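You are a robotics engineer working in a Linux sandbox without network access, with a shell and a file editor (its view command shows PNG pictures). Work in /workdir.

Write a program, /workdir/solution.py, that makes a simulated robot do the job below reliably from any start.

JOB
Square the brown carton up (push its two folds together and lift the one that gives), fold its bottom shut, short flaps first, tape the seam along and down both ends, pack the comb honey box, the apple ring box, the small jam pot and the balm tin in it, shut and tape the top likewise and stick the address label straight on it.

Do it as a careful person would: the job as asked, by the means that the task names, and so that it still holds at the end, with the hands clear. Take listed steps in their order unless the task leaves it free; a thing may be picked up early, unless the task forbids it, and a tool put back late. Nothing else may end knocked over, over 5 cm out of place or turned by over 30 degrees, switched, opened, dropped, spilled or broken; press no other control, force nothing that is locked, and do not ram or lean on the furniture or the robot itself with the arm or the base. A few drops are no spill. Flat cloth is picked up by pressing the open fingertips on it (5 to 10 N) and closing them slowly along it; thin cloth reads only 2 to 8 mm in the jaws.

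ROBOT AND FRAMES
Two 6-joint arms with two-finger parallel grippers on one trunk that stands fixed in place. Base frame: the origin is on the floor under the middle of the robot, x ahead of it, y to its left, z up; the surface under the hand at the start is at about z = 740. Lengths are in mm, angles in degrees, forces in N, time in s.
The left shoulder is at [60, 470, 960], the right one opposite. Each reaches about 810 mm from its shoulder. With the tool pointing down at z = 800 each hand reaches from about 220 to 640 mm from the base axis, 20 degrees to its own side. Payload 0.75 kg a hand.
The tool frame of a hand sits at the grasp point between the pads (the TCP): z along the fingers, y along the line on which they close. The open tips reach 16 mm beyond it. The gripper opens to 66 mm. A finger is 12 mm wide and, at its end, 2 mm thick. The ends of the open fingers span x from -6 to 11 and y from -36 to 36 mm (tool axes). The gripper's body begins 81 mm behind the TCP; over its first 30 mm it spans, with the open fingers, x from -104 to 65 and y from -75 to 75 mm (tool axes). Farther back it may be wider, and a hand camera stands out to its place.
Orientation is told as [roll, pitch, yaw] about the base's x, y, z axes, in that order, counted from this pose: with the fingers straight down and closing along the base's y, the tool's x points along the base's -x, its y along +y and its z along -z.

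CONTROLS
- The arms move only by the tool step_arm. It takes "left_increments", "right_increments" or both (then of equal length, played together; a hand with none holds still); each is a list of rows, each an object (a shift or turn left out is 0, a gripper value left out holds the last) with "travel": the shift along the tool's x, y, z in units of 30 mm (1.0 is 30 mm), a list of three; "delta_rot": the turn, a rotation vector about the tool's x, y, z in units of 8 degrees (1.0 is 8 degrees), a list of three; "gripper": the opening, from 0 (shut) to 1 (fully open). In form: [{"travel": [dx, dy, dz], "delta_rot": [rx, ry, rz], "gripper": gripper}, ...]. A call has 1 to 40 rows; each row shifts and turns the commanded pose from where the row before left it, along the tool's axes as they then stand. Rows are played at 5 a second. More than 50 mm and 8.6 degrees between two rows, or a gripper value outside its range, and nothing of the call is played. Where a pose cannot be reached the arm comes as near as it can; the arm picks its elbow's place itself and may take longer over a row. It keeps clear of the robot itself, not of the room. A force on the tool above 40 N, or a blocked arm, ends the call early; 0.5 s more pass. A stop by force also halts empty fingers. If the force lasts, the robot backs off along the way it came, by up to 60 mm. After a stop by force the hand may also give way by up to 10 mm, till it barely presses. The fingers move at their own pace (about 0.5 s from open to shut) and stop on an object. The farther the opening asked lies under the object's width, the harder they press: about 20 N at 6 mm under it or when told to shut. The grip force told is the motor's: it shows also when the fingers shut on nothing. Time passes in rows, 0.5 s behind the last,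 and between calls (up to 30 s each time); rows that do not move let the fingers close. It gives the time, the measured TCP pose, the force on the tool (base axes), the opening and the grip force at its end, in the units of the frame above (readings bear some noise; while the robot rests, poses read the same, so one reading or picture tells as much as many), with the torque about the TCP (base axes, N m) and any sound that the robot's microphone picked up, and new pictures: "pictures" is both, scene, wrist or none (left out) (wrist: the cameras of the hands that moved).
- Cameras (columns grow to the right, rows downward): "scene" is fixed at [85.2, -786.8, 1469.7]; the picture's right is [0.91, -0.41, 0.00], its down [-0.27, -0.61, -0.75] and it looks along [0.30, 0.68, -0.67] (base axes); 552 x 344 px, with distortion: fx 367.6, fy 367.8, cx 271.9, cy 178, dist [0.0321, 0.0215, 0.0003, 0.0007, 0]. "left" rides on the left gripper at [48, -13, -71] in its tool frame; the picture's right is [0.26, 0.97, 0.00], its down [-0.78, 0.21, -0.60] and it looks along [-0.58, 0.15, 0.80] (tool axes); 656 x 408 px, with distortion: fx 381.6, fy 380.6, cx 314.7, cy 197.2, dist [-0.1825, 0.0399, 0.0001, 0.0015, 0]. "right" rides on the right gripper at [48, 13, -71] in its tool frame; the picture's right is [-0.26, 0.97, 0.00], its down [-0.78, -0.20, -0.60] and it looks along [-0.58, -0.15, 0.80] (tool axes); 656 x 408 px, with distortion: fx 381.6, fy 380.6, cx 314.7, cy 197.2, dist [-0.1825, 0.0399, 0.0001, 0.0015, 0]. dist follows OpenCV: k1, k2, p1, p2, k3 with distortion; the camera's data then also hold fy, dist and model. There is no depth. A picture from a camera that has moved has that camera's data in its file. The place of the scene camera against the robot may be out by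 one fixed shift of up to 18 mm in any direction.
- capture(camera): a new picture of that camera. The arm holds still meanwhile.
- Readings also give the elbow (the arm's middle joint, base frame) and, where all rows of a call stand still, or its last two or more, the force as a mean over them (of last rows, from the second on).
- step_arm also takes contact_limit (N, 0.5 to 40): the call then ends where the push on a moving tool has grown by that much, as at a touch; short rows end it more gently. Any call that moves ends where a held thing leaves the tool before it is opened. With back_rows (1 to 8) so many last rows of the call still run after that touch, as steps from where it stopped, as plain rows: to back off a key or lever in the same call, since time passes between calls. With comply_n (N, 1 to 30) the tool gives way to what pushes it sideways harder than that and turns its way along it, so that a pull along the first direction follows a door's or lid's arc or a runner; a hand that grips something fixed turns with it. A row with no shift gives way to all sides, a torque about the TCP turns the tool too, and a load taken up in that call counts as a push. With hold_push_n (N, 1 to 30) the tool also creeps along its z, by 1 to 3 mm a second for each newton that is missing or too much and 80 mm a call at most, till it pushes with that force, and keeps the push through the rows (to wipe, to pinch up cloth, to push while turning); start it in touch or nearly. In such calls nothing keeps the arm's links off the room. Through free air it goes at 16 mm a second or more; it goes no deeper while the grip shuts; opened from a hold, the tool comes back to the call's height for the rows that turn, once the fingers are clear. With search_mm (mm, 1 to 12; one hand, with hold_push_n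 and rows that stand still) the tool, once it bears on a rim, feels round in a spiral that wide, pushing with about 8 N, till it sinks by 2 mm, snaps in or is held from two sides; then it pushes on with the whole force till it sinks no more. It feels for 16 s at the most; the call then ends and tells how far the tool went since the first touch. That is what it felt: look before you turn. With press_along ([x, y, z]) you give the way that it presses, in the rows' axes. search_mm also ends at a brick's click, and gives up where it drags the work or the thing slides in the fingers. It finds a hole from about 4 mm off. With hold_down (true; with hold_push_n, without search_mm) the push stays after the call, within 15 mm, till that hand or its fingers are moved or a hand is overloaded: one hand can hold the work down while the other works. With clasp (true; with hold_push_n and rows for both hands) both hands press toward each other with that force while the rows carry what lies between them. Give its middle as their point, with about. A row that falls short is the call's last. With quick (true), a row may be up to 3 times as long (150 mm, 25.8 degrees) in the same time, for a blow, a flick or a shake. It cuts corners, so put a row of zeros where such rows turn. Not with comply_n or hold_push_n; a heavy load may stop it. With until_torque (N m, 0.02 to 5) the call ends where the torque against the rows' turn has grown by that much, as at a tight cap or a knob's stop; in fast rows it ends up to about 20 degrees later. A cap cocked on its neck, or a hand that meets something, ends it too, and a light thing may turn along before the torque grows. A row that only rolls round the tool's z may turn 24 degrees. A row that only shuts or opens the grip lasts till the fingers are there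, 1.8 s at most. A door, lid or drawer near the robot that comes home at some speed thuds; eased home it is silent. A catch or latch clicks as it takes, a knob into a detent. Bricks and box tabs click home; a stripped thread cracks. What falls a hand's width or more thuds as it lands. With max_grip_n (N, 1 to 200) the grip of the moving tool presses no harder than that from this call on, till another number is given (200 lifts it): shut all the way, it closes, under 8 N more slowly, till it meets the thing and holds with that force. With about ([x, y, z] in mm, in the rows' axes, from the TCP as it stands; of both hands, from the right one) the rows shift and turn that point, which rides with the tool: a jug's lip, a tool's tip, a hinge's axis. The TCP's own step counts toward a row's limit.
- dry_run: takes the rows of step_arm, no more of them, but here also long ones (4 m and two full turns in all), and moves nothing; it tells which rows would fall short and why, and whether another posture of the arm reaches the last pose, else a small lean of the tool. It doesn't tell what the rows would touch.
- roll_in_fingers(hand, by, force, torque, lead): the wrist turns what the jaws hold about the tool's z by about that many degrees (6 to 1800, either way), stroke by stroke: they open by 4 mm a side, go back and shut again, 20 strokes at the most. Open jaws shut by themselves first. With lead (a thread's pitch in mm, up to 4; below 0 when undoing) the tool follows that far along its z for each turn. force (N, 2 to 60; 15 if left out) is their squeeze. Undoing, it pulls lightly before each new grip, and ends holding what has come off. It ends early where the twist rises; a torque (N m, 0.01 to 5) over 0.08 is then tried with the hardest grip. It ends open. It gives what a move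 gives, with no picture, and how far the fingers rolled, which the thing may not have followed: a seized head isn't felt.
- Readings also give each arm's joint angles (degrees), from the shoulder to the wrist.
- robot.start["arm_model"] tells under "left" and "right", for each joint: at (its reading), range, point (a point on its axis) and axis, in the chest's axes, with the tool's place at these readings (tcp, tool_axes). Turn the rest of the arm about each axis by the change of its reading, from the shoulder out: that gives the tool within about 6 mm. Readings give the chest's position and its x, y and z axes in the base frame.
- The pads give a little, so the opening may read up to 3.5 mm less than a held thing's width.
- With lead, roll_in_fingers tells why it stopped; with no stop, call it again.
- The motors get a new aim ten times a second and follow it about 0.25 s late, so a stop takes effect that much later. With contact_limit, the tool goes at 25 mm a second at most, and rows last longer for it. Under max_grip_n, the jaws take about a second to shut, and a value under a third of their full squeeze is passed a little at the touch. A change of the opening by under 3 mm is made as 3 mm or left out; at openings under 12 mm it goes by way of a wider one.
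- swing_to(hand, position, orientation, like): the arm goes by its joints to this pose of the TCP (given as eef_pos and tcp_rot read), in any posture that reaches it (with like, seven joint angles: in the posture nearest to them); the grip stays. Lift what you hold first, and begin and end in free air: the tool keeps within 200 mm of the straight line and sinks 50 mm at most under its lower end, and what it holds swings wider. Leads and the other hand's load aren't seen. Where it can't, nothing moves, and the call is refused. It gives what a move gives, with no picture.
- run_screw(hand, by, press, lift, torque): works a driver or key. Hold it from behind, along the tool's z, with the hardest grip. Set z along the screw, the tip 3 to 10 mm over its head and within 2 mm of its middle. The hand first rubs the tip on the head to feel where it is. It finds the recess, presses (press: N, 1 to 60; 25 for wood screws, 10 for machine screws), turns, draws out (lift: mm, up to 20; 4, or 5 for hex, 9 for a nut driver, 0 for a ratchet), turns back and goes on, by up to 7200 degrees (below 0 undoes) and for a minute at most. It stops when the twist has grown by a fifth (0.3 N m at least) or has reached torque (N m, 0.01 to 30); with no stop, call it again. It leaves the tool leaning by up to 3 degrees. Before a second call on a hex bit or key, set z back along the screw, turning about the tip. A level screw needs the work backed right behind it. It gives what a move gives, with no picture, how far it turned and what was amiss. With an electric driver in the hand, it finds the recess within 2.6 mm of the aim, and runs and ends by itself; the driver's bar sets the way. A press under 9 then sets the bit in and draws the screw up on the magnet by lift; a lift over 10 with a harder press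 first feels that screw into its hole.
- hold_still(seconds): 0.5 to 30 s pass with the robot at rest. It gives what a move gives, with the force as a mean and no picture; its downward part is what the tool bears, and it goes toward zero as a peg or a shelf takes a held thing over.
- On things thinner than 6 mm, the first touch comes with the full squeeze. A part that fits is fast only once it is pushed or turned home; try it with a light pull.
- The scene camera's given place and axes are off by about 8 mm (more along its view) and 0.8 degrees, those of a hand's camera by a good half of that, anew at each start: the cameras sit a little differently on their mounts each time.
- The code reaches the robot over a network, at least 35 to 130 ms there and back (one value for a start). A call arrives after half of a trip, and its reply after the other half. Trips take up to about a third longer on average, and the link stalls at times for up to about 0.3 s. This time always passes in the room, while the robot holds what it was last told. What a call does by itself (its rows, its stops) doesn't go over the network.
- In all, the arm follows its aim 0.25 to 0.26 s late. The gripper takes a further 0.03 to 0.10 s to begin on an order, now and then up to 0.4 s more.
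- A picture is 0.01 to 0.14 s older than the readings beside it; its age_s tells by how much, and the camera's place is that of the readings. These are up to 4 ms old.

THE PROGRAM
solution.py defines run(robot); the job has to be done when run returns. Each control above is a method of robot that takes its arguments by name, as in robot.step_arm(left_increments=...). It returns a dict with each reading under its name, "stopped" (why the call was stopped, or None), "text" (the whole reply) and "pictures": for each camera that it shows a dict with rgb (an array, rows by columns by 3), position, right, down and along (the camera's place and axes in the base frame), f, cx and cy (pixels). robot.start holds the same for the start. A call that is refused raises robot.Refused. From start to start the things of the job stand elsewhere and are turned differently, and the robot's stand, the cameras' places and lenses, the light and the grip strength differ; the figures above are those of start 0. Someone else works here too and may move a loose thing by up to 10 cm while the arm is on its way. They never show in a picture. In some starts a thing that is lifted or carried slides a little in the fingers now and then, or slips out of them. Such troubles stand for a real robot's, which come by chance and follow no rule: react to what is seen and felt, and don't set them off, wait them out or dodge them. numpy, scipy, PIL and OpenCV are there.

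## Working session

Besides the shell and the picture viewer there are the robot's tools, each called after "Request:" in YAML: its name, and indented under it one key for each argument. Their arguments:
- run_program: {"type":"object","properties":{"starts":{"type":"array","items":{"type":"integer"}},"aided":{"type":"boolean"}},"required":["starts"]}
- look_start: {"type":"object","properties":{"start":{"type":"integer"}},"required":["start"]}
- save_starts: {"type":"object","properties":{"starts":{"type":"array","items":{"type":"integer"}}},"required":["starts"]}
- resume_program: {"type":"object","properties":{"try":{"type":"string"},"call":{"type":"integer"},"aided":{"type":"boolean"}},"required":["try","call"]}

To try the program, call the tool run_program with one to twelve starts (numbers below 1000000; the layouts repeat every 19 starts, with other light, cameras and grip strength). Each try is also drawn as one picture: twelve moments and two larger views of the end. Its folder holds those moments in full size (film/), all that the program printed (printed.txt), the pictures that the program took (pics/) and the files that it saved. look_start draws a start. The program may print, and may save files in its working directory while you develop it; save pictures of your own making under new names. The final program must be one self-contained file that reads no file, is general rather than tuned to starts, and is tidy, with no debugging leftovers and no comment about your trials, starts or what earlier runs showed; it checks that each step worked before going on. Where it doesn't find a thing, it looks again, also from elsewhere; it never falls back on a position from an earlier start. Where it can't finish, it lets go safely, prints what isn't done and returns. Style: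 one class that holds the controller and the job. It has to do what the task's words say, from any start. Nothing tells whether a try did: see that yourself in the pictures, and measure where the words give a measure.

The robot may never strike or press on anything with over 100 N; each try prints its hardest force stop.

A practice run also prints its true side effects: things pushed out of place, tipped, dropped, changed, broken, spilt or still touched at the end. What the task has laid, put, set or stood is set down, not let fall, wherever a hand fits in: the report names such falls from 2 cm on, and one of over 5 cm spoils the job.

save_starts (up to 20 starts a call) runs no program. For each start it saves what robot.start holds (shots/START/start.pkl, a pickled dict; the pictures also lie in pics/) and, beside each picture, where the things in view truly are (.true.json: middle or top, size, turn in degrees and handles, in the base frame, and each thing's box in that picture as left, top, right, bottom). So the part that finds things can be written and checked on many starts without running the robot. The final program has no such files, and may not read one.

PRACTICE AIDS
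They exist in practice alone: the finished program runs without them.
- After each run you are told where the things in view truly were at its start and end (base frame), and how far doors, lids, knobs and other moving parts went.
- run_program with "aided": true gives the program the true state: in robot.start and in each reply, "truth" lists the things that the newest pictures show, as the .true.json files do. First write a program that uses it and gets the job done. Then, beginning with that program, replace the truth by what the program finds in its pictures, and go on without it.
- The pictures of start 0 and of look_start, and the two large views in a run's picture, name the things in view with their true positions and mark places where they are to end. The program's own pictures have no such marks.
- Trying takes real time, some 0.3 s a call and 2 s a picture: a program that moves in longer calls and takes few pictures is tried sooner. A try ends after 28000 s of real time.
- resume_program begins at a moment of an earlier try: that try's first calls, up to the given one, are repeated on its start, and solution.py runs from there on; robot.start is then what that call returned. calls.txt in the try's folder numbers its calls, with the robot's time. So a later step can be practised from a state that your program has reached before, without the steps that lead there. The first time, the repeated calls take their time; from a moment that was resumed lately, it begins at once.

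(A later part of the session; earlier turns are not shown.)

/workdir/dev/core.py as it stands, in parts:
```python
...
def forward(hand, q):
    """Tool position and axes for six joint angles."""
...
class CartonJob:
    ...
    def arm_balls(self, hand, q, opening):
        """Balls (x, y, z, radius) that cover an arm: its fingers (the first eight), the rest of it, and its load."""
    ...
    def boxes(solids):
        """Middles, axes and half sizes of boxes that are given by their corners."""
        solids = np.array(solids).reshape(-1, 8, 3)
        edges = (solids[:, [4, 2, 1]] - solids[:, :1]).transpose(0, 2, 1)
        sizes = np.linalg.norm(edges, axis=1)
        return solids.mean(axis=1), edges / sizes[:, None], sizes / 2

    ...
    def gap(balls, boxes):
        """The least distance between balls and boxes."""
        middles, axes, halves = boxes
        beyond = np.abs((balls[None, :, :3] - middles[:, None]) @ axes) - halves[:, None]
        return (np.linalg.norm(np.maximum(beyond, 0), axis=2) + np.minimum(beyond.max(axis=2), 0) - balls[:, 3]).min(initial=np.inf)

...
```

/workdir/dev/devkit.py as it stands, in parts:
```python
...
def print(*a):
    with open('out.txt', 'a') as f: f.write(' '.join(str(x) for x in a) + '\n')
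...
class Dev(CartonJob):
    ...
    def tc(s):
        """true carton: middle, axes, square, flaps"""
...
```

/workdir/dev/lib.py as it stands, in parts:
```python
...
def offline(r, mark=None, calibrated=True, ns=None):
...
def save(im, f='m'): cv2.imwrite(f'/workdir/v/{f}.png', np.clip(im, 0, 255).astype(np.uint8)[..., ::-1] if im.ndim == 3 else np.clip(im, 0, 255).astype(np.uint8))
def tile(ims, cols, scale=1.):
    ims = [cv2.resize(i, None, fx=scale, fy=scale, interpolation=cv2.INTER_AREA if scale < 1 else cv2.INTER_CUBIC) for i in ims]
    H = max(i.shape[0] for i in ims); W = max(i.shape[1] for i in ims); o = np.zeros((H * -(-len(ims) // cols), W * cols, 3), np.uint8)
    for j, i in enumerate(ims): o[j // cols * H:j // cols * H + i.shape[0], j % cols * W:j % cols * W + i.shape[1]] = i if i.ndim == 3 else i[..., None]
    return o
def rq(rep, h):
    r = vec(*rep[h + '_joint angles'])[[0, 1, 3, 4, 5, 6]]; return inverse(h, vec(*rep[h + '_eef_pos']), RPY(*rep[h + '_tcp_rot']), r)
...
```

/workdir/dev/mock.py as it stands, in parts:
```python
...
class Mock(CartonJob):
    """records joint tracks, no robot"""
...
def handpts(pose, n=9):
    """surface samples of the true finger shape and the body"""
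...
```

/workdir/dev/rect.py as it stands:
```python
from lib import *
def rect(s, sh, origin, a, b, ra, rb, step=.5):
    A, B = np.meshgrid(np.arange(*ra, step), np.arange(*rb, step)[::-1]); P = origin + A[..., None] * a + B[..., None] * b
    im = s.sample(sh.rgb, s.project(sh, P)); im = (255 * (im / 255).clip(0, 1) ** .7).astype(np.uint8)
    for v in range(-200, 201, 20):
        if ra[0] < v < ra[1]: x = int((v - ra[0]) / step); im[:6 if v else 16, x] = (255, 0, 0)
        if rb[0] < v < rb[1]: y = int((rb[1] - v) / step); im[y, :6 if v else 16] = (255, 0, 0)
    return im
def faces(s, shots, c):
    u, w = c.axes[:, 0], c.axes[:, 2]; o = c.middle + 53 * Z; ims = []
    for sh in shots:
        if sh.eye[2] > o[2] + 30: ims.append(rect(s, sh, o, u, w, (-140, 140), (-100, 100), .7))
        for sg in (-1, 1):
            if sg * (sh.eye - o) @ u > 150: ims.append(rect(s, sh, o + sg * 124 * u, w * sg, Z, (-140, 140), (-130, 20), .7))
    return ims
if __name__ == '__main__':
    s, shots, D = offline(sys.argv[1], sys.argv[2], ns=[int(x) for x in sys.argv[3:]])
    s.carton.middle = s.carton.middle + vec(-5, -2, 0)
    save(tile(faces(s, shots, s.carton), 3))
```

View /tmp/m.png

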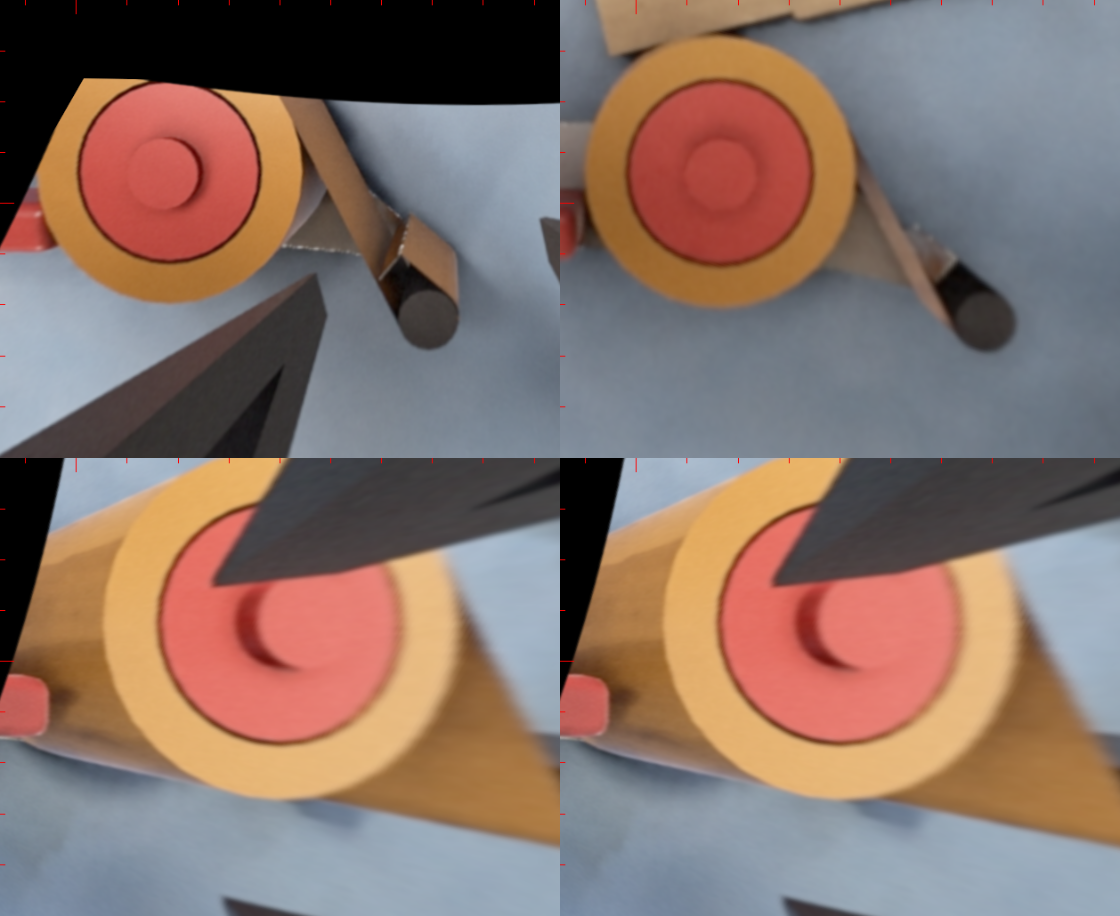

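```bash
cd /workdir/dev; cat > t37.py <<'E'
from rect import *
def truec(sh,D):
    from types import SimpleNamespace
    import runpy
    ns={}; exec(open('core.py').read()+open('devkit.py').read(),ns); d=ns['Dev'].__new__(ns['Dev']); d.robot=SimpleNamespace(T=sh.T); st=pickle.loads(list(D['marks'].values())[-1]); d.gyaw,d.gauge=st['gyaw'],st['gauge']
    m,R,sq,fl=d.tc(); u=R[:,0]*-np.sign(R[1,0]); return SimpleNamespace(middle=m,axes=np.column_stack([u,-Z,np.cross(Z,u)]))
if __name__=='__main__':
    ims=[]
    for a in sys.argv[1:]:
        r,ns=a.split(':'); s,shots,D=offline(r+'_start*',ns=eval('['+ns+']'))
        for sh in shots:
            if sh.name!='scene' or len(shots)==1: ims+=[i for i in faces(s,[sh],truec(sh,D)) if i.shape[0]<250 or 'T' in os.environ]
    save(tile(ims,3))
E
sed -i '1a import os' t37.py; python3 t37.py 048:337,339; ls ../runs/038_start18/*.jpg ../runs/039_start18/*.jpg | xargs -n1 basename | tr '\n' ' '
```

```text
c000_left.jpg c000_right.jpg c000_scene.jpg c077_left.jpg c077_scene.jpg c079_left.jpg c079_scene.jpg c081_left.jpg c081_scene.jpg c085_left.jpg c085_scene.jpg c087_left.jpg c087_scene.jpg c089_left.jpg c089_scene.jpg c091_left.jpg c091_scene.jpg c094_left.jpg c094_scene.jpg c105_left.jpg c105_right.jpg c105_scene.jpg c000_left.jpg c000_right.jpg c000_scene.jpg c106_left.jpg c106_right.jpg c106_scene.jpg c113_left.jpg c113_right.jpg c113_scene.jpg c114_left.jpg c114_right.jpg c114_scene.jpg c115_left.jpg c115_right.jpg c115_scene.jpg c118_left.jpg c118_right.jpg c118_scene.jpg c124_left.jpg c124_right.jpg c124_scene.jpg c126_right.jpg c128_left.jpg 
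```

View /workdir/v/m.png

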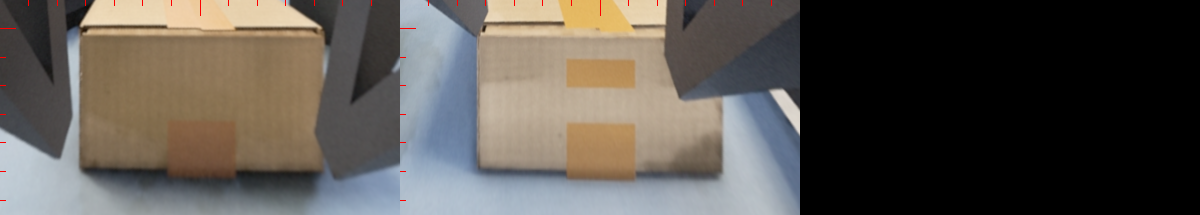

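```bash
cd /workdir/dev; cat > t38.py <<'E'
from mock import *
s,_,D=offline('048_start18','end_tape',ns=[]); s.stand=Mock().stand
for e in D['log']:
    if e['n'] in (315,316,322,323,324):
        q=rq(e['rep'],'left')+s.offset['left']; p,R=forward('left',q); P=handpts((p,R,0)); print(e['n'],p.round(),R[:,0].round(2),e['rep']['left_moment'], 'goal',forward('left',e['goal']['left']+s.offset['left'])[0].round() if 'goal' in e else '')
        b=s.arm_balls('right',rq(e['rep'],'right')+s.offset['right'],30); d=np.linalg.norm(P[:,None,:3]-b[None,:,:3],axis=2)-b[:,3]
        print('   ',{k:(round(s.gap(P,s.boxes(v))),((P[np.argmin([s.gap(x[None],s.boxes(v)) for x in P]),:3]-p)@R).round()) for k,v in s.things.items() if s.gap(P,s.boxes(v))<40},'right',d.min().round())
print(D['log'][-16]['rep']['text'][:10]); print([e['rep']['text'][:400] for e in D['log'] if e['n']==324])
E
python3 t38.py; cd ../runs/048_start18;  python3 - <<'E'
import cv2,numpy as np
f=lambda n:cv2.resize((255*(cv2.imread(n)[70:270,90:350]/255.)**.6).astype(np.uint8),None,fx=2.6,fy=2.6,interpolation=cv2.INTER_CUBIC)
cv2.imwrite('/tmp/m.png',np.hstack([f('c321_scene.jpg'),f('c335_scene.jpg')]))
E
```

```text
315 [418. -99. 890.] [-0.8  0.4 -0.4] [-0.02, 0.0, 0.05] goal [ 418. -100.  891.]
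    {'carton': (30, array([ 8.,  2., 17.]))} right 65.0
316 [ 421. -103.  857.] [-0.8  0.4 -0.4] [0.03, 0.3, -0.32] goal [ 418. -100.  834.]
    {'address label': (18, array([ 27.,  76., -74.])), 'label feeder': (18, array([ 14.,  76., -66.])), 'carton': (-2, array([ 8.,  2., 17.]))} right 62.0
322 [ 421. -103.  856.] [-0.8  0.4 -0.4] [-0.08, 0.16, -0.14] goal [ 418. -100.  834.]
    {'address label': (17, array([ 27.,  76., -74.])), 'label feeder': (17, array([ 13.,  76., -66.])), 'carton': (-2, array([ 9.,  4., 11.]))} right 17.0
323 [417. -99. 891.] [-0.8  0.4 -0.4] [-0.08, -0.12, 0.18] goal [ 418. -100.  904.]
    {'carton': (31, array([ 8.,  2., 17.]))} right 13.0
324 [408. -78. 870.] [-0.8  0.5 -0.3] [0.15, 0.13, -0.15] goal 
    {'address label': (38, array([ 27.,  76., -66.])), 'carton': (9, array([ 8.,  2., 17.]))} right 21.0
clock: 800
['clock: 800.9\nleft_eef_pos: [403.6, -77.8, 863.1]\nleft_tcp_rot: [-42.5, -19.7, -33.3]\nleft_ft_force: [-3.8, 4.8, 0.6]\nleft_moment: [0.15, 0.13, -0.15]\nleft_grip_width: 0.0\nleft_grasp_force: 24.8\nleft_joint angles: [47.3, 51.4, 0.0, 57.9, 48.8, 52.3, -18.5]\nleft_elbow: [244.0, 271.0, 1101.1]\nright_eef_pos: [329.7, -72.0, 1151.2]\nright_tcp_rot: [21.0, 53.8, -141.3]\nright_ft_force: [-1.3, -5.3, -6.3]\n']
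```

View /tmp/m.png

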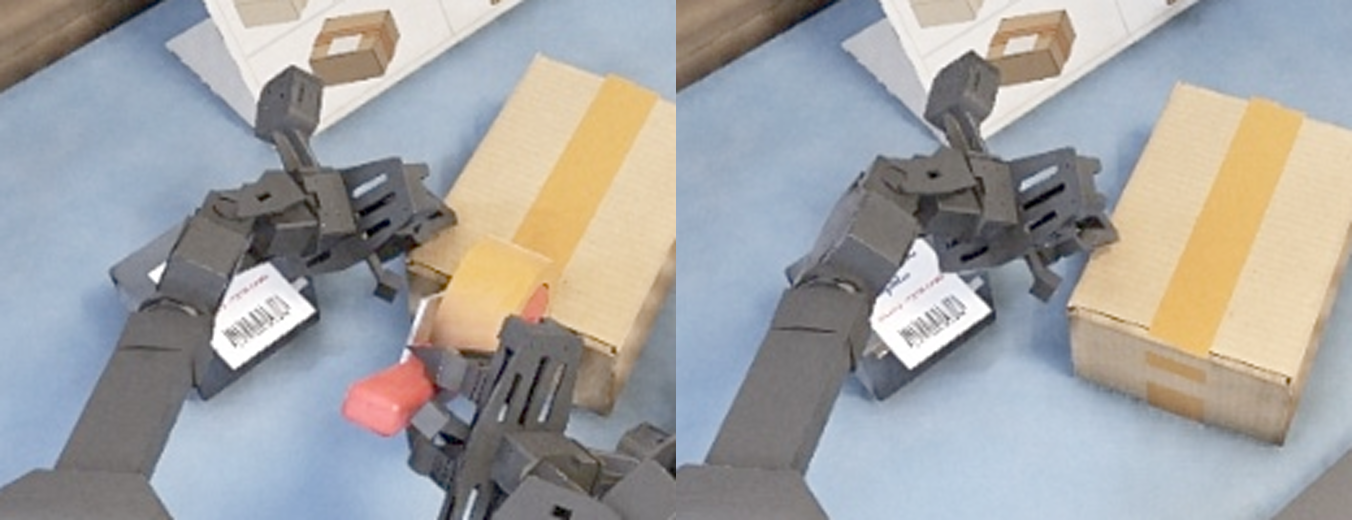

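```bash
cd /workdir/dev; cat >> t38.py <<'E'
L={e['n']:e for e in D['log']}
b=s.arm_balls('right',rq(L[323]['rep'],'right')+s.offset['right'],30)
for q in [L[323]['goal']['left']]+list(L[326]['tracks']['left'][:5]):
    p,R=forward('left',q+s.offset['left']); P=handpts((p,R,0)); d=np.linalg.norm(P[:,None,:3]-b[None,:,:3],axis=2)-b[:,3]; i,j=np.unravel_index(d.argmin(),d.shape)
    a=s.arm_balls('left',q+s.offset['left'],0); e=np.linalg.norm(a[:,None,:3]-b[None,:,:3],axis=2)-b[:,3]-a[:,3:]
    print(p.round(),d.min().round(),((P[i,:3]-p)@R).round(),j,'balls',e.min().round(),np.unravel_index(e.argmin(),e.shape))
for n in (316,322,323,324,325,326): print(n,L[n]['rep']['left_joint angles'],L[n].get('goal',{}).get('left'),L[n].get('trim',{}).get('left'),L[n]['kw'])
print(L[324]['rep']['text'][400:1200])
E
python3 t38.py | tail -32 | cut -c1-330
```

```text
316 [ 421. -103.  857.] [-0.8  0.4 -0.4] [0.03, 0.3, -0.32] goal [ 418. -100.  834.]
    {'address label': (18, array([ 27.,  76., -74.])), 'label feeder': (18, array([ 14.,  76., -66.])), 'carton': (-2, array([ 8.,  2., 17.]))} right 62.0
322 [ 421. -103.  856.] [-0.8  0.4 -0.4] [-0.08, 0.16, -0.14] goal [ 418. -100.  834.]
    {'address label': (17, array([ 27.,  76., -74.])), 'label feeder': (17, array([ 13.,  76., -66.])), 'carton': (-2, array([ 9.,  4., 11.]))} right 17.0
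323 [417. -99. 891.] [-0.8  0.4 -0.4] [-0.08, -0.12, 0.18] goal [ 418. -100.  904.]
    {'carton': (31, array([ 8.,  2., 17.]))} right 13.0
324 [408. -78. 870.] [-0.8  0.5 -0.3] [0.15, 0.13, -0.15] goal 
    {'address label': (38, array([ 27.,  76., -66.])), 'carton': (9, array([ 8.,  2., 17.]))} right 21.0
clock: 800
['clock: 800.9\nleft_eef_pos: [403.6, -77.8, 863.1]\nleft_tcp_rot: [-42.5, -19.7, -33.3]\nleft_ft_force: [-3.8, 4.8, 0.6]\nleft_moment: [0.15, 0.13, -0.15]\nleft_grip_width: 0.0\nleft_grasp_force: 24.8\nleft_joint angles: [47.3, 51.4, 0.0, 57.9, 48.8, 52.3, -18.5]\nleft_elbow: [244.0, 271.0, 1101.1]\nright_eef_pos: [329.7, -72.0
[ 418. -100.  904.] 13.0 [ 27. -76. -66.] 26 balls 29.0 (np.int64(8), np.int64(25))
[408. -81. 930.] 24.0 [  7. -76. -66.] 25 balls 31.0 (np.int64(8), np.int64(24))
[399. -60. 955.] 21.0 [-20. -76. -66.] 24 balls 33.0 (np.int64(8), np.int64(24))
[390. -35. 977.] 31.0 [-27. -76. -66.] 24 balls 40.0 (np.int64(0), np.int64(26))
[381.  -8. 998.] 52.0 [-27. -76. -66.] 24 balls 60.0 (np.int64(0), np.int64(26))
[ 373.   21. 1017.] 60.0 [-27. -76. -66.] 0 balls 76.0 (np.int64(8), np.int64(1))
316 [47.4, 56.1, 0.0, 55.9, 61.8, 46.2, -29.8] [ 47.5  57.7  56.2  60.9  46.  -30.4] [ 0. -0.  0.  0.  0.  0.] {'pictures': 'none', 'left_increments': 8}
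322 [47.4, 56.2, 0.0, 56.0, 62.2, 46.0, -29.9] [ 47.5  57.7  56.2  60.9  46.  -30.4] [ 0. -0.  0.  0.  0.  0.] {'pictures': 'none', 'right_increments': 28}
323 [47.6, 52.6, 0.0, 54.3, 54.0, 50.2, -20.8] [ 47.5  51.3  54.8  54.6  49.9 -21. ] [ 0. -0.  0.  0.  0.  0.] {'pictures': 'none', 'left_increments': 6}
324 [47.3, 51.4, 0.0, 57.9, 48.8, 52.3, -18.5] None None {'pictures': 'none', 'left_increments': 12}
325 [47.3, 51.4, 0.0, 57.6, 48.8, 52.5, -18.5] None None {'hand': 'left', 'position': [406.2522845523041, -81.24237020417212, 883.5084751367134], 'orientation': [-43.14047234073862, -21.638019363014283, -33.123981474770325], 'like': [47.3, 51.4, 0.0, 57.9, 48.8, 52.3, -18.5]}
326 [47.3, 51.4, 0.0, 57.6, 48.8, 52.6, -18.4] [ 47.3  51.4  57.9  48.8  52.3 -18.5] [0. 0. 0. 0. 0. 0.] {'hand': 'right', 'position': [329.7872245792455, -76.11234272653317, 1170.8957583168312], 'orientation': [19.56579686250008, 56.15317116554842, -142.45069591198012], 'like': [73.4, 3.0, 0.0, 86.0, -52.4, 66.0, -123.0]}
right_moment: [0.26, -0.1, 0.23]
right_grip_width: 21.8
right_grasp_force: 31.3
right_joint angles: [73.4, 3.0, 0.0, 86.0, -52.4, 66.0, -123.1]
right_elbow: [82.0, -398.3, 1256.1]
left joints allow a turn about the tool's z of: [150.0, -190.0]
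chest position: [0.0, -0.1, 960.0]
chest axes: [[1.0, 0.0, 0.0], [0.0, 1.0, 0.0], [0.0, 0.0, 1.0]]
stops so far: 2, the hardest at 40 N
stopped in row 3 (left hand): the force on the tool passed its limit at 40 N (the readings are from after the stop); the commanded pose is now the measured one
```

```bash
cd /workdir; ls; wc -l src/*.py; cat src/a_head.py src/b_motion.py
```

```text
dev
pics
runs
shots
solution.py
src
start0
v
  157 src/a_head.py
  172 src/b_motion.py
   98 src/c_camera.py
  194 src/d_fit.py
  147 src/e_room.py
   11 src/e_survey.py
   26 src/f_open.py
   58 src/g_stand.py
   59 src/h_flaps.py
   85 src/i_tape.py
   31 src/j_turn.py
  170 src/k_pack.py
    0 src/z_tail.py
 1208 total
"""Square a carton up, tape its bottom, pack it, tape its top and label it.

Lengths are in mm and angles in degrees. Poses are true poses in the base frame: the errors of the joint
readings and of the camera mounts are measured on the flat carton first and taken out from then on.
"""
import copy
import re
from types import SimpleNamespace

import cv2
import numpy as np
from scipy.spatial.transform import Rotation

HANDS = ('left', 'right')
X, Y, Z = np.eye(3)
TABLE = 740.
OPEN = 66.
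WORK_PLACE, WORK_YAW = (375., -203.), -68.
LYING_PLACE, LYING_YAW = (405., -213.), -80.
LENGTH, WIDTH, FLAP, CARD = 240., 170., 85., 4.
JOINT_RANGE = np.array([[-175, 175], [-104, 70], [2, 178], [-175, 175], [-105, 126], [-175, 175]])
SURVEY = {
    'left': [(39, 21, 55, 11, 113, 28), (40, 10, 89, 18, 94, 23), (23, 47, 66, 79, 89, 50), (35, -7, 129, 95, 52, 33),
             (71, 18, 94, -15, 22, 146), (69, 22, 78, -18, 66, -21), (48, 15, 94, 5, 30, -105), (29, 33, 78, 45, 59, -151)],
    'right': [(24, 7, 76, 13, 113, 12), (-5, 3, 92, -11, 105, -19), (-50, 8, 128, 55, 96, 49), (13, 24, 88, 33, 80, 124),
              (40, -3, 106, 2, 91, 9), (-2, 26, 86, 25, 103, -68), (27, 2, 111, 5, 55, -143), (-42, -12, 138, 32, 73, -136)]}
REST = {'left': (45, -5, 90, 0, 80, 0), 'right': (20, -12, 92, 0, 85, 0)}
JOINT_WEIGHT = np.array([1, 1, .8, .4, .5, .25])
GRIPPER_BALLS = [(0, -54, -94, 25), (0, 54, -94, 25), (0, 0, -105, 34), (40, 0, -95, 28), (-80, 0, -106, 29),
                 (-42, 0, -118, 26), (0, 0, -150, 38), (0, 0, -200, 42)]
TOOL_DOWN = np.diag([-1., 1., -1.])
TOOL_IN_WRIST = np.array([[0, 0, 1.], [0, 1, 0], [-1, 0, 0]])
GOODS = {'comb honey box': (85, 56, 30), 'apple ring box': (88, 52, 36), 'small jam pot': (48, 48, 39), 'balm tin': (54, 54, 26)}
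ROLLER = np.array([141.5, -50.5, 0])
GUN_BALLS = [(38, 33, 0, 38), (14, 12, 0, 38), (62, 12, 0, 38), (38, -18, 0, 38), (92, -22, 0, 35), (120, -38, 0, 32), (141, -50, 0, 28),
             (-70, -17, 0, 20), (-105, -17, 0, 20), (-140, -17, 0, 20)]
GUN_GRIP = np.array([-51.5, -17, -5]), TOOL_DOWN @ Rotation.from_euler('y', -36, degrees=True).as_matrix()


def vec(*values):
    return np.array(values, float)


def unit(v):
    return np.asarray(v, float) / np.linalg.norm(v)


def cos(degrees):
    return np.cos(np.radians(degrees))


def sin(degrees):
    return np.sin(np.radians(degrees))


def turn(axis, degrees):
    """Rotation matrix about a unit axis."""
    return cv2.Rodrigues(np.asarray(axis, float) * np.radians(degrees))[0]


def turn_vector(rotation):
    return np.degrees(Rotation.from_matrix(rotation).as_rotvec())


def frame(z, x=None, y=None):
    """Axes with the given z and an x or y as near to the given one as can be."""
    z = unit(z)
    y = unit(np.cross(z, np.cross(y, z) if x is None else x))
    return np.column_stack([np.cross(y, z), y, z])


def wrap(degrees, period=360.):
    return (degrees + period / 2) % period - period / 2


def shoulder(hand):
    return vec(60, 470 if hand == 'left' else -470, 960)


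def forward(hand, q):
    """Tool position and axes for six joint angles."""
    side = -1 if hand == 'left' else 1
    upper = turn(Z, side * q[0]) @ turn(Y, q[1])
    lower = upper @ turn(Y, q[2] - 90)
    wrist = lower @ turn(X, side * q[3]) @ turn(Y, q[4]) @ turn(X, side * q[5])
    return shoulder(hand) + upper @ vec(59.5, 0, 300) + 300 * lower[:, 0] + 200 * wrist[:, 0], wrist @ TOOL_IN_WRIST


def inverse(hand, position, axes, like=None):
    """Joint angles for a tool pose, in the posture nearest to like; None beyond reach."""
    side = -1 if hand == 'left' else 1
    wrist = position - 200 * axes[:, 2] - shoulder(hand)
    out, span, upper = np.hypot(*wrist[:2]), np.linalg.norm(wrist), np.hypot(59.5, 300)
    if span > upper + 299:
        return None
    heading = np.degrees(np.arctan2(wrist[1], wrist[0]))
    lean = np.arctan2(out, wrist[2]) - np.arccos((upper ** 2 + span ** 2 - 300 ** 2) / (2 * upper * span))
    dip = np.degrees(np.arctan2(upper * np.cos(lean) - wrist[2], out - upper * np.sin(lean)))
    lift = np.degrees(lean - np.arctan2(59.5, 300))
    m = (turn(Z, heading) @ turn(Y, dip)).T @ axes @ TOOL_IN_WRIST.T
    roll, bend, spin = np.degrees([np.arctan2(m[1, 0], -m[2, 0]), np.arccos(np.clip(m[0, 0], -1, 1)),
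                                   np.arctan2(m[0, 1], m[0, 2])])
    arm = side * heading, lift, dip + 90 - lift
    postures = [vec(*arm, side * roll, bend, side * spin),
                vec(*arm, wrap(side * roll + 180), -bend, wrap(side * spin + 180))]
    return postures[0] if like is None else min(postures, key=lambda q: np.abs(q - like).sum())


def joint_margin(q):
    return -np.inf if q is None else np.minimum(q - JOINT_RANGE[:, 0], JOINT_RANGE[:, 1] - q).min()


def block(xs, ys, zs):
    """The corners of a box."""
    return np.array([(x, y, z) for x in xs for y in ys for z in zs], float)


def blend(first, second, share):
    """Axes that lie part of the way between two others."""
    return first @ turn(turn_vector(first.T @ second), share)


def pointing(heading, pitch, roll=0.):
    """Tool axes that point along a heading and dip by pitch; without roll the jaws lie level and the camera hangs below."""
    return turn(Z, heading) @ turn(Y, pitch) @ TOOL_IN_WRIST @ turn(Z, roll)


def ski(point, normal, heading, opening, overlap):
    """The pose that lays the fingers' flat side on a point, facing against normal, with the ends overlap past it."""
    along = turn(Z, heading) @ X
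    axes = frame(along - Z * (along @ normal) / normal[2], x=-normal) @ turn(Y, 11.5)
    return tip(point, axes, opening, (8 + .2 * overlap, 0, 17 - overlap))


def tip(point, axes, opening=None, at=(3, 0, 17)):
    """The pose that puts a spot of the tool, by default the fingers' ends, at a point."""
    return point - axes @ vec(*at), axes, opening


class CartonJob:
    """The controller of both arms and the job that they do."""

    def __init__(self, robot):
        self.robot = robot
        self.reading = dict(robot.start)
        self.offset = {hand: np.zeros(6) for hand in HANDS}
        self.mount_error = {name: np.zeros(6) for name in HANDS + ('scene',)}
        self.balance = {name: np.ones(3) for name in self.mount_error}
        self.stand = self.boxes([block((-300, 150), (-620, 620), (700, 805)), block((-160, -40), (-60, 60), (800, 1800))])
        self.load = {hand: [] for hand in HANDS}
        self.mount, self.things, self.goods, self.in_hand, self.rehearsal = {}, {}, {}, None, None
        self.aim, self.goal, self.drift, self.trim = {}, {}, {}, {}
        for hand in HANDS:
            self.restart_aim(hand)
            position, axes = self.read_pose(hand)
            picture = robot.start['pictures'][hand]
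            self.mount[hand] = axes.T @ (picture['position'] - position), axes.T @ self.picture_axes(picture)

    # ---------------------------------------------------------------- moving the arms

    def read_pose(self, hand):
        axes = Rotation.from_euler('xyz', self.reading[hand + '_tcp_rot'], degrees=True).as_matrix() @ TOOL_DOWN
        return vec(*self.reading[hand + '_eef_pos']), axes

    def read_joints(self, hand):
        rounded = vec(*self.reading[hand + '_joint angles'])[[0, 1, 3, 4, 5, 6]]
        fine = inverse(hand, *self.read_pose(hand), rounded)
        return rounded if fine is None or np.abs(fine - rounded).max() > .2 else (fine + rounded) / 2

    def pose(self, hand):
        """Where the tool truly is."""
        return forward(hand, self.read_joints(hand) + self.offset[hand])

    def goal_pose(self, hand):
        return forward(hand, self.goal[hand] + self.offset[hand])

    def force(self, hand):
        return vec(*self.reading[hand + '_ft_force'])

    def opening(self, hand):
        return self.reading[hand + '_grip_width']

    def restart_aim(self, hand):
        """The robot's commanded pose is the measured one, as it is after a stop."""
        self.aim[hand] = self.read_pose(hand)
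        self.goal[hand] = self.read_joints(hand)
        self.drift[hand] = np.zeros(6)
        self.trim[hand] = np.zeros(6)

    def anchor(self, hand):
        """Tell the arm to stay where it is."""
        self.restart_aim(hand)
        self.command(hand, *forward(hand, self.goal[hand] + self.lead(hand, self.goal[hand], 0)))

    def command(self, hand, position, axes):
        """Give an arm its commanded pose as an absolute one, so that it is known again after a stop."""
        angles = Rotation.from_matrix(axes @ TOOL_DOWN).as_euler('xyz', degrees=True)
        try:
            self.reading.update(self.robot.swing_to(hand=hand, position=position.tolist(), orientation=angles.tolist(),
                                                    like=self.reading[hand + '_joint angles']))
            self.aim[hand] = position, axes
        except self.robot.Refused:
            self.restart_aim(hand)

    def lead(self, hand, q, drift):
        """How far the command has to be ahead of the joints to make up for their sag and friction."""
        position, axes = forward(hand, q)
        reach = np.hypot(*(position - 130 * axes[:, 2] - shoulder(hand))[:2])
        ahead = vec(.17, .2 + .0019 * reach, .42, .28, .26, .25) * drift - vec(0, .0026 * reach, .55, -.1, -.1, 0)
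        if hand == 'right' and self.in_hand:
            weight = (30 * X - self.in_hand[0]) @ self.in_hand[1]
            heights = [(p + r @ weight)[2] for p, r in (forward(hand, q + nudge) for nudge in np.eye(6))]
            ahead += vec(0, .06, .05, .27, .2, .2) * (heights - (position + axes @ weight)[2])
        return ahead

    def play(self, tracks, pictures='none', **options):
        """Play rows of (joint goal, opening) for one or both hands, leading sag and friction. True if not stopped."""
        if self.rehearsal:
            return self.rehearse_rows(tracks)
        aims = {hand: [] for hand in tracks}
        for hand, track in tracks.items():
            goal, drift, trim = self.goal[hand], self.drift[hand], self.trim[hand]
            for q, opening in track:
                drift = np.clip(drift + (q - goal) / .25, -1, 1)
                trim = trim * np.exp(-np.abs(q - goal).max() / 25)
                goal = q
                aims[hand].append((*forward(hand, q + trim + self.lead(hand, q, drift)), opening, (goal, drift, trim)))
        rows = []
        last = {hand: self.aim[hand] for hand in tracks}
        for step in zip(*aims.values()):
            step = dict(zip(aims, step))
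            shift = {hand: step[hand][0] - last[hand][0] for hand in step}
            swing = {hand: turn_vector(last[hand][1].T @ step[hand][1]) for hand in step}
            parts = int(max(max(np.linalg.norm(shift[hand]) / 49, np.linalg.norm(swing[hand]) / 8.5) for hand in step)) + 1
            for _ in range(parts):
                rows.append({})
                for hand, (_, _, opening, state) in step.items():
                    position, axes = last[hand]
                    row = {'travel': (axes.T @ shift[hand] / parts / 30).tolist(), 'delta_rot': (swing[hand] / parts / 8).tolist()}
                    if opening is not None:
                        row['gripper'] = float(opening / OPEN)
                    last[hand] = position + shift[hand] / parts, axes @ turn(swing[hand], 1 / parts)
                    rows[-1][hand] = row, last[hand], state
        while rows:
            increments = {hand + '_increments': [row[hand][0] for row in rows[:40]] for hand in tracks}
            self.reading.update(self.robot.step_arm(pictures='none' if rows[40:] else pictures, **increments, **options))
            slipped = re.search(r'row (\d+).*held thing', self.reading['stopped'] or '')
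            if not slipped and (self.reading['stopped'] or 'out of reach' in self.reading['text']):
                for hand in HANDS if self.reading['stopped'] else tracks:
                    self.anchor(hand)
                return False
            played = max(1, min(int(slipped[1]) if slipped else 40, len(rows)))
            for hand in tracks:
                _, self.aim[hand], (self.goal[hand], self.drift[hand], self.trim[hand]) = rows[played - 1][hand]
            for hand in HANDS if slipped else ():
                self.command(hand, *self.aim[hand])
            rows = rows[played:]
        return True

    def eased(self, hand, track, rest):
        """A track that slows down before its end and then rests."""
        before, (last, opening) = track[-2][0] if len(track) > 1 else self.goal[hand], track[-1]
        return track[:-1] + [(before + share * (last - before), opening) for share in (.6, .88)] + track[-1:] * (1 + rest)

    def move(self, left=None, right=None, speed=150., spin=36., rest=0, **options):
        """Move in straight lines through waypoints (position, axes[, opening]); both hands keep in step."""
        ways = {hand: way if isinstance(way, list) else [way] for hand, way in zip(HANDS, (left, right)) if way is not None}
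        tracks = {hand: [] for hand in ways}
        here = {hand: self.goal_pose(hand) for hand in ways}
        for index in range(max(map(len, ways.values()))):
            legs = {}
            for hand, way in ways.items():
                position, axes, opening = (*way[min(index, len(way) - 1)], None)[:3]
                position = here[hand][0] if position is None else position
                axes = here[hand][1] if axes is None else axes
                legs[hand] = position - here[hand][0], turn_vector(here[hand][1].T @ axes), opening
            count = int(5 * max(max(np.linalg.norm(shift) / speed, np.linalg.norm(swing) / spin)
                                for shift, swing, _ in legs.values()) - 1e-6) + 1
            for hand, (shift, swing, opening) in legs.items():
                position, axes = here[hand]
                for share in np.arange(1, count + 1) / count:
                    here[hand] = position + share * shift, axes @ turn(swing, share)
                    before = (tracks[hand][-1][0] if tracks[hand] else self.goal[hand]) + self.offset[hand]
                    q = inverse(hand, *here[hand], before)
                    if joint_margin(q) < 0 or np.abs(q - before).max() > 70:
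                        raise RuntimeError(f'the {hand} arm cannot reach {here[hand][0].round()}')
                    tracks[hand].append((q - self.offset[hand], opening))
        return self.play({hand: self.eased(hand, track, rest) for hand, track in tracks.items()}, **options)

    def move_both(self, pairs, **options):
        return self.move(*map(list, zip(*pairs)), **options)

    def shift(self, hand, by, opening=None, **options):
        return self.move(**{hand: (self.goal_pose(hand)[0] + by, None, opening)}, **options)

    def grip(self, hand, opening, **options):
        return self.play({hand: [(self.goal[hand], opening)] * 5}, **options)

    def move_joints(self, left=None, right=None, opening=None, rest=0, speed=220., **options):
        """Move by the joints through lists of true joint angles."""
        ways = {hand: np.atleast_2d(way) - self.offset[hand] for hand, way in zip(HANDS, (left, right)) if way is not None}
        tracks = {hand: [] for hand in ways}
        here = {hand: self.goal[hand] for hand in ways}
        for index in range(max(map(len, ways.values()))):
            legs = {hand: way[min(index, len(way) - 1)] - here[hand] for hand, way in ways.items()}
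            count = 1
            for hand, leg in legs.items():
                poses = [forward(hand, here[hand] + leg * share) for share in np.linspace(0, 1, 11)]
                for (p0, r0), (p1, r1) in zip(poses, poses[1:]):
                    count = max(count, int(50 * np.linalg.norm(p1 - p0) / speed) + 1,
                                int(50 * np.linalg.norm(turn_vector(r0.T @ r1)) / 40) + 1, int(np.abs(leg).max() / 14) + 1)
            for hand, leg in legs.items():
                tracks[hand] += [(here[hand] + leg * share, opening) for share in np.arange(1, count + 1) / count]
                here[hand] = here[hand] + leg
        return self.play({hand: self.eased(hand, track, rest) for hand, track in tracks.items()}, **options)

    def settle(self, *hands, tolerance=1.5):
        """Trim the commands till the tools rest within tolerance of their goals."""
        for _ in range(3):
            off = [hand for hand in hands if np.linalg.norm(self.pose(hand)[0] - self.goal_pose(hand)[0]) > tolerance]
            if not off or self.rehearsal:
                return
            for hand in off:
                error = self.goal[hand] - self.read_joints(hand)
                error[np.abs(error) < vec(.08, .08, .1, .3, .3, .6)] = 0
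                sliding = self.drift[hand] * np.sign(error) > .9
                self.trim[hand] = self.trim[hand] + .8 * error * sliding
                self.drift[hand] = np.where(error == 0, self.drift[hand], np.sign(error))
            self.play({hand: [(self.goal[hand], None)] * 3 for hand in off})
```

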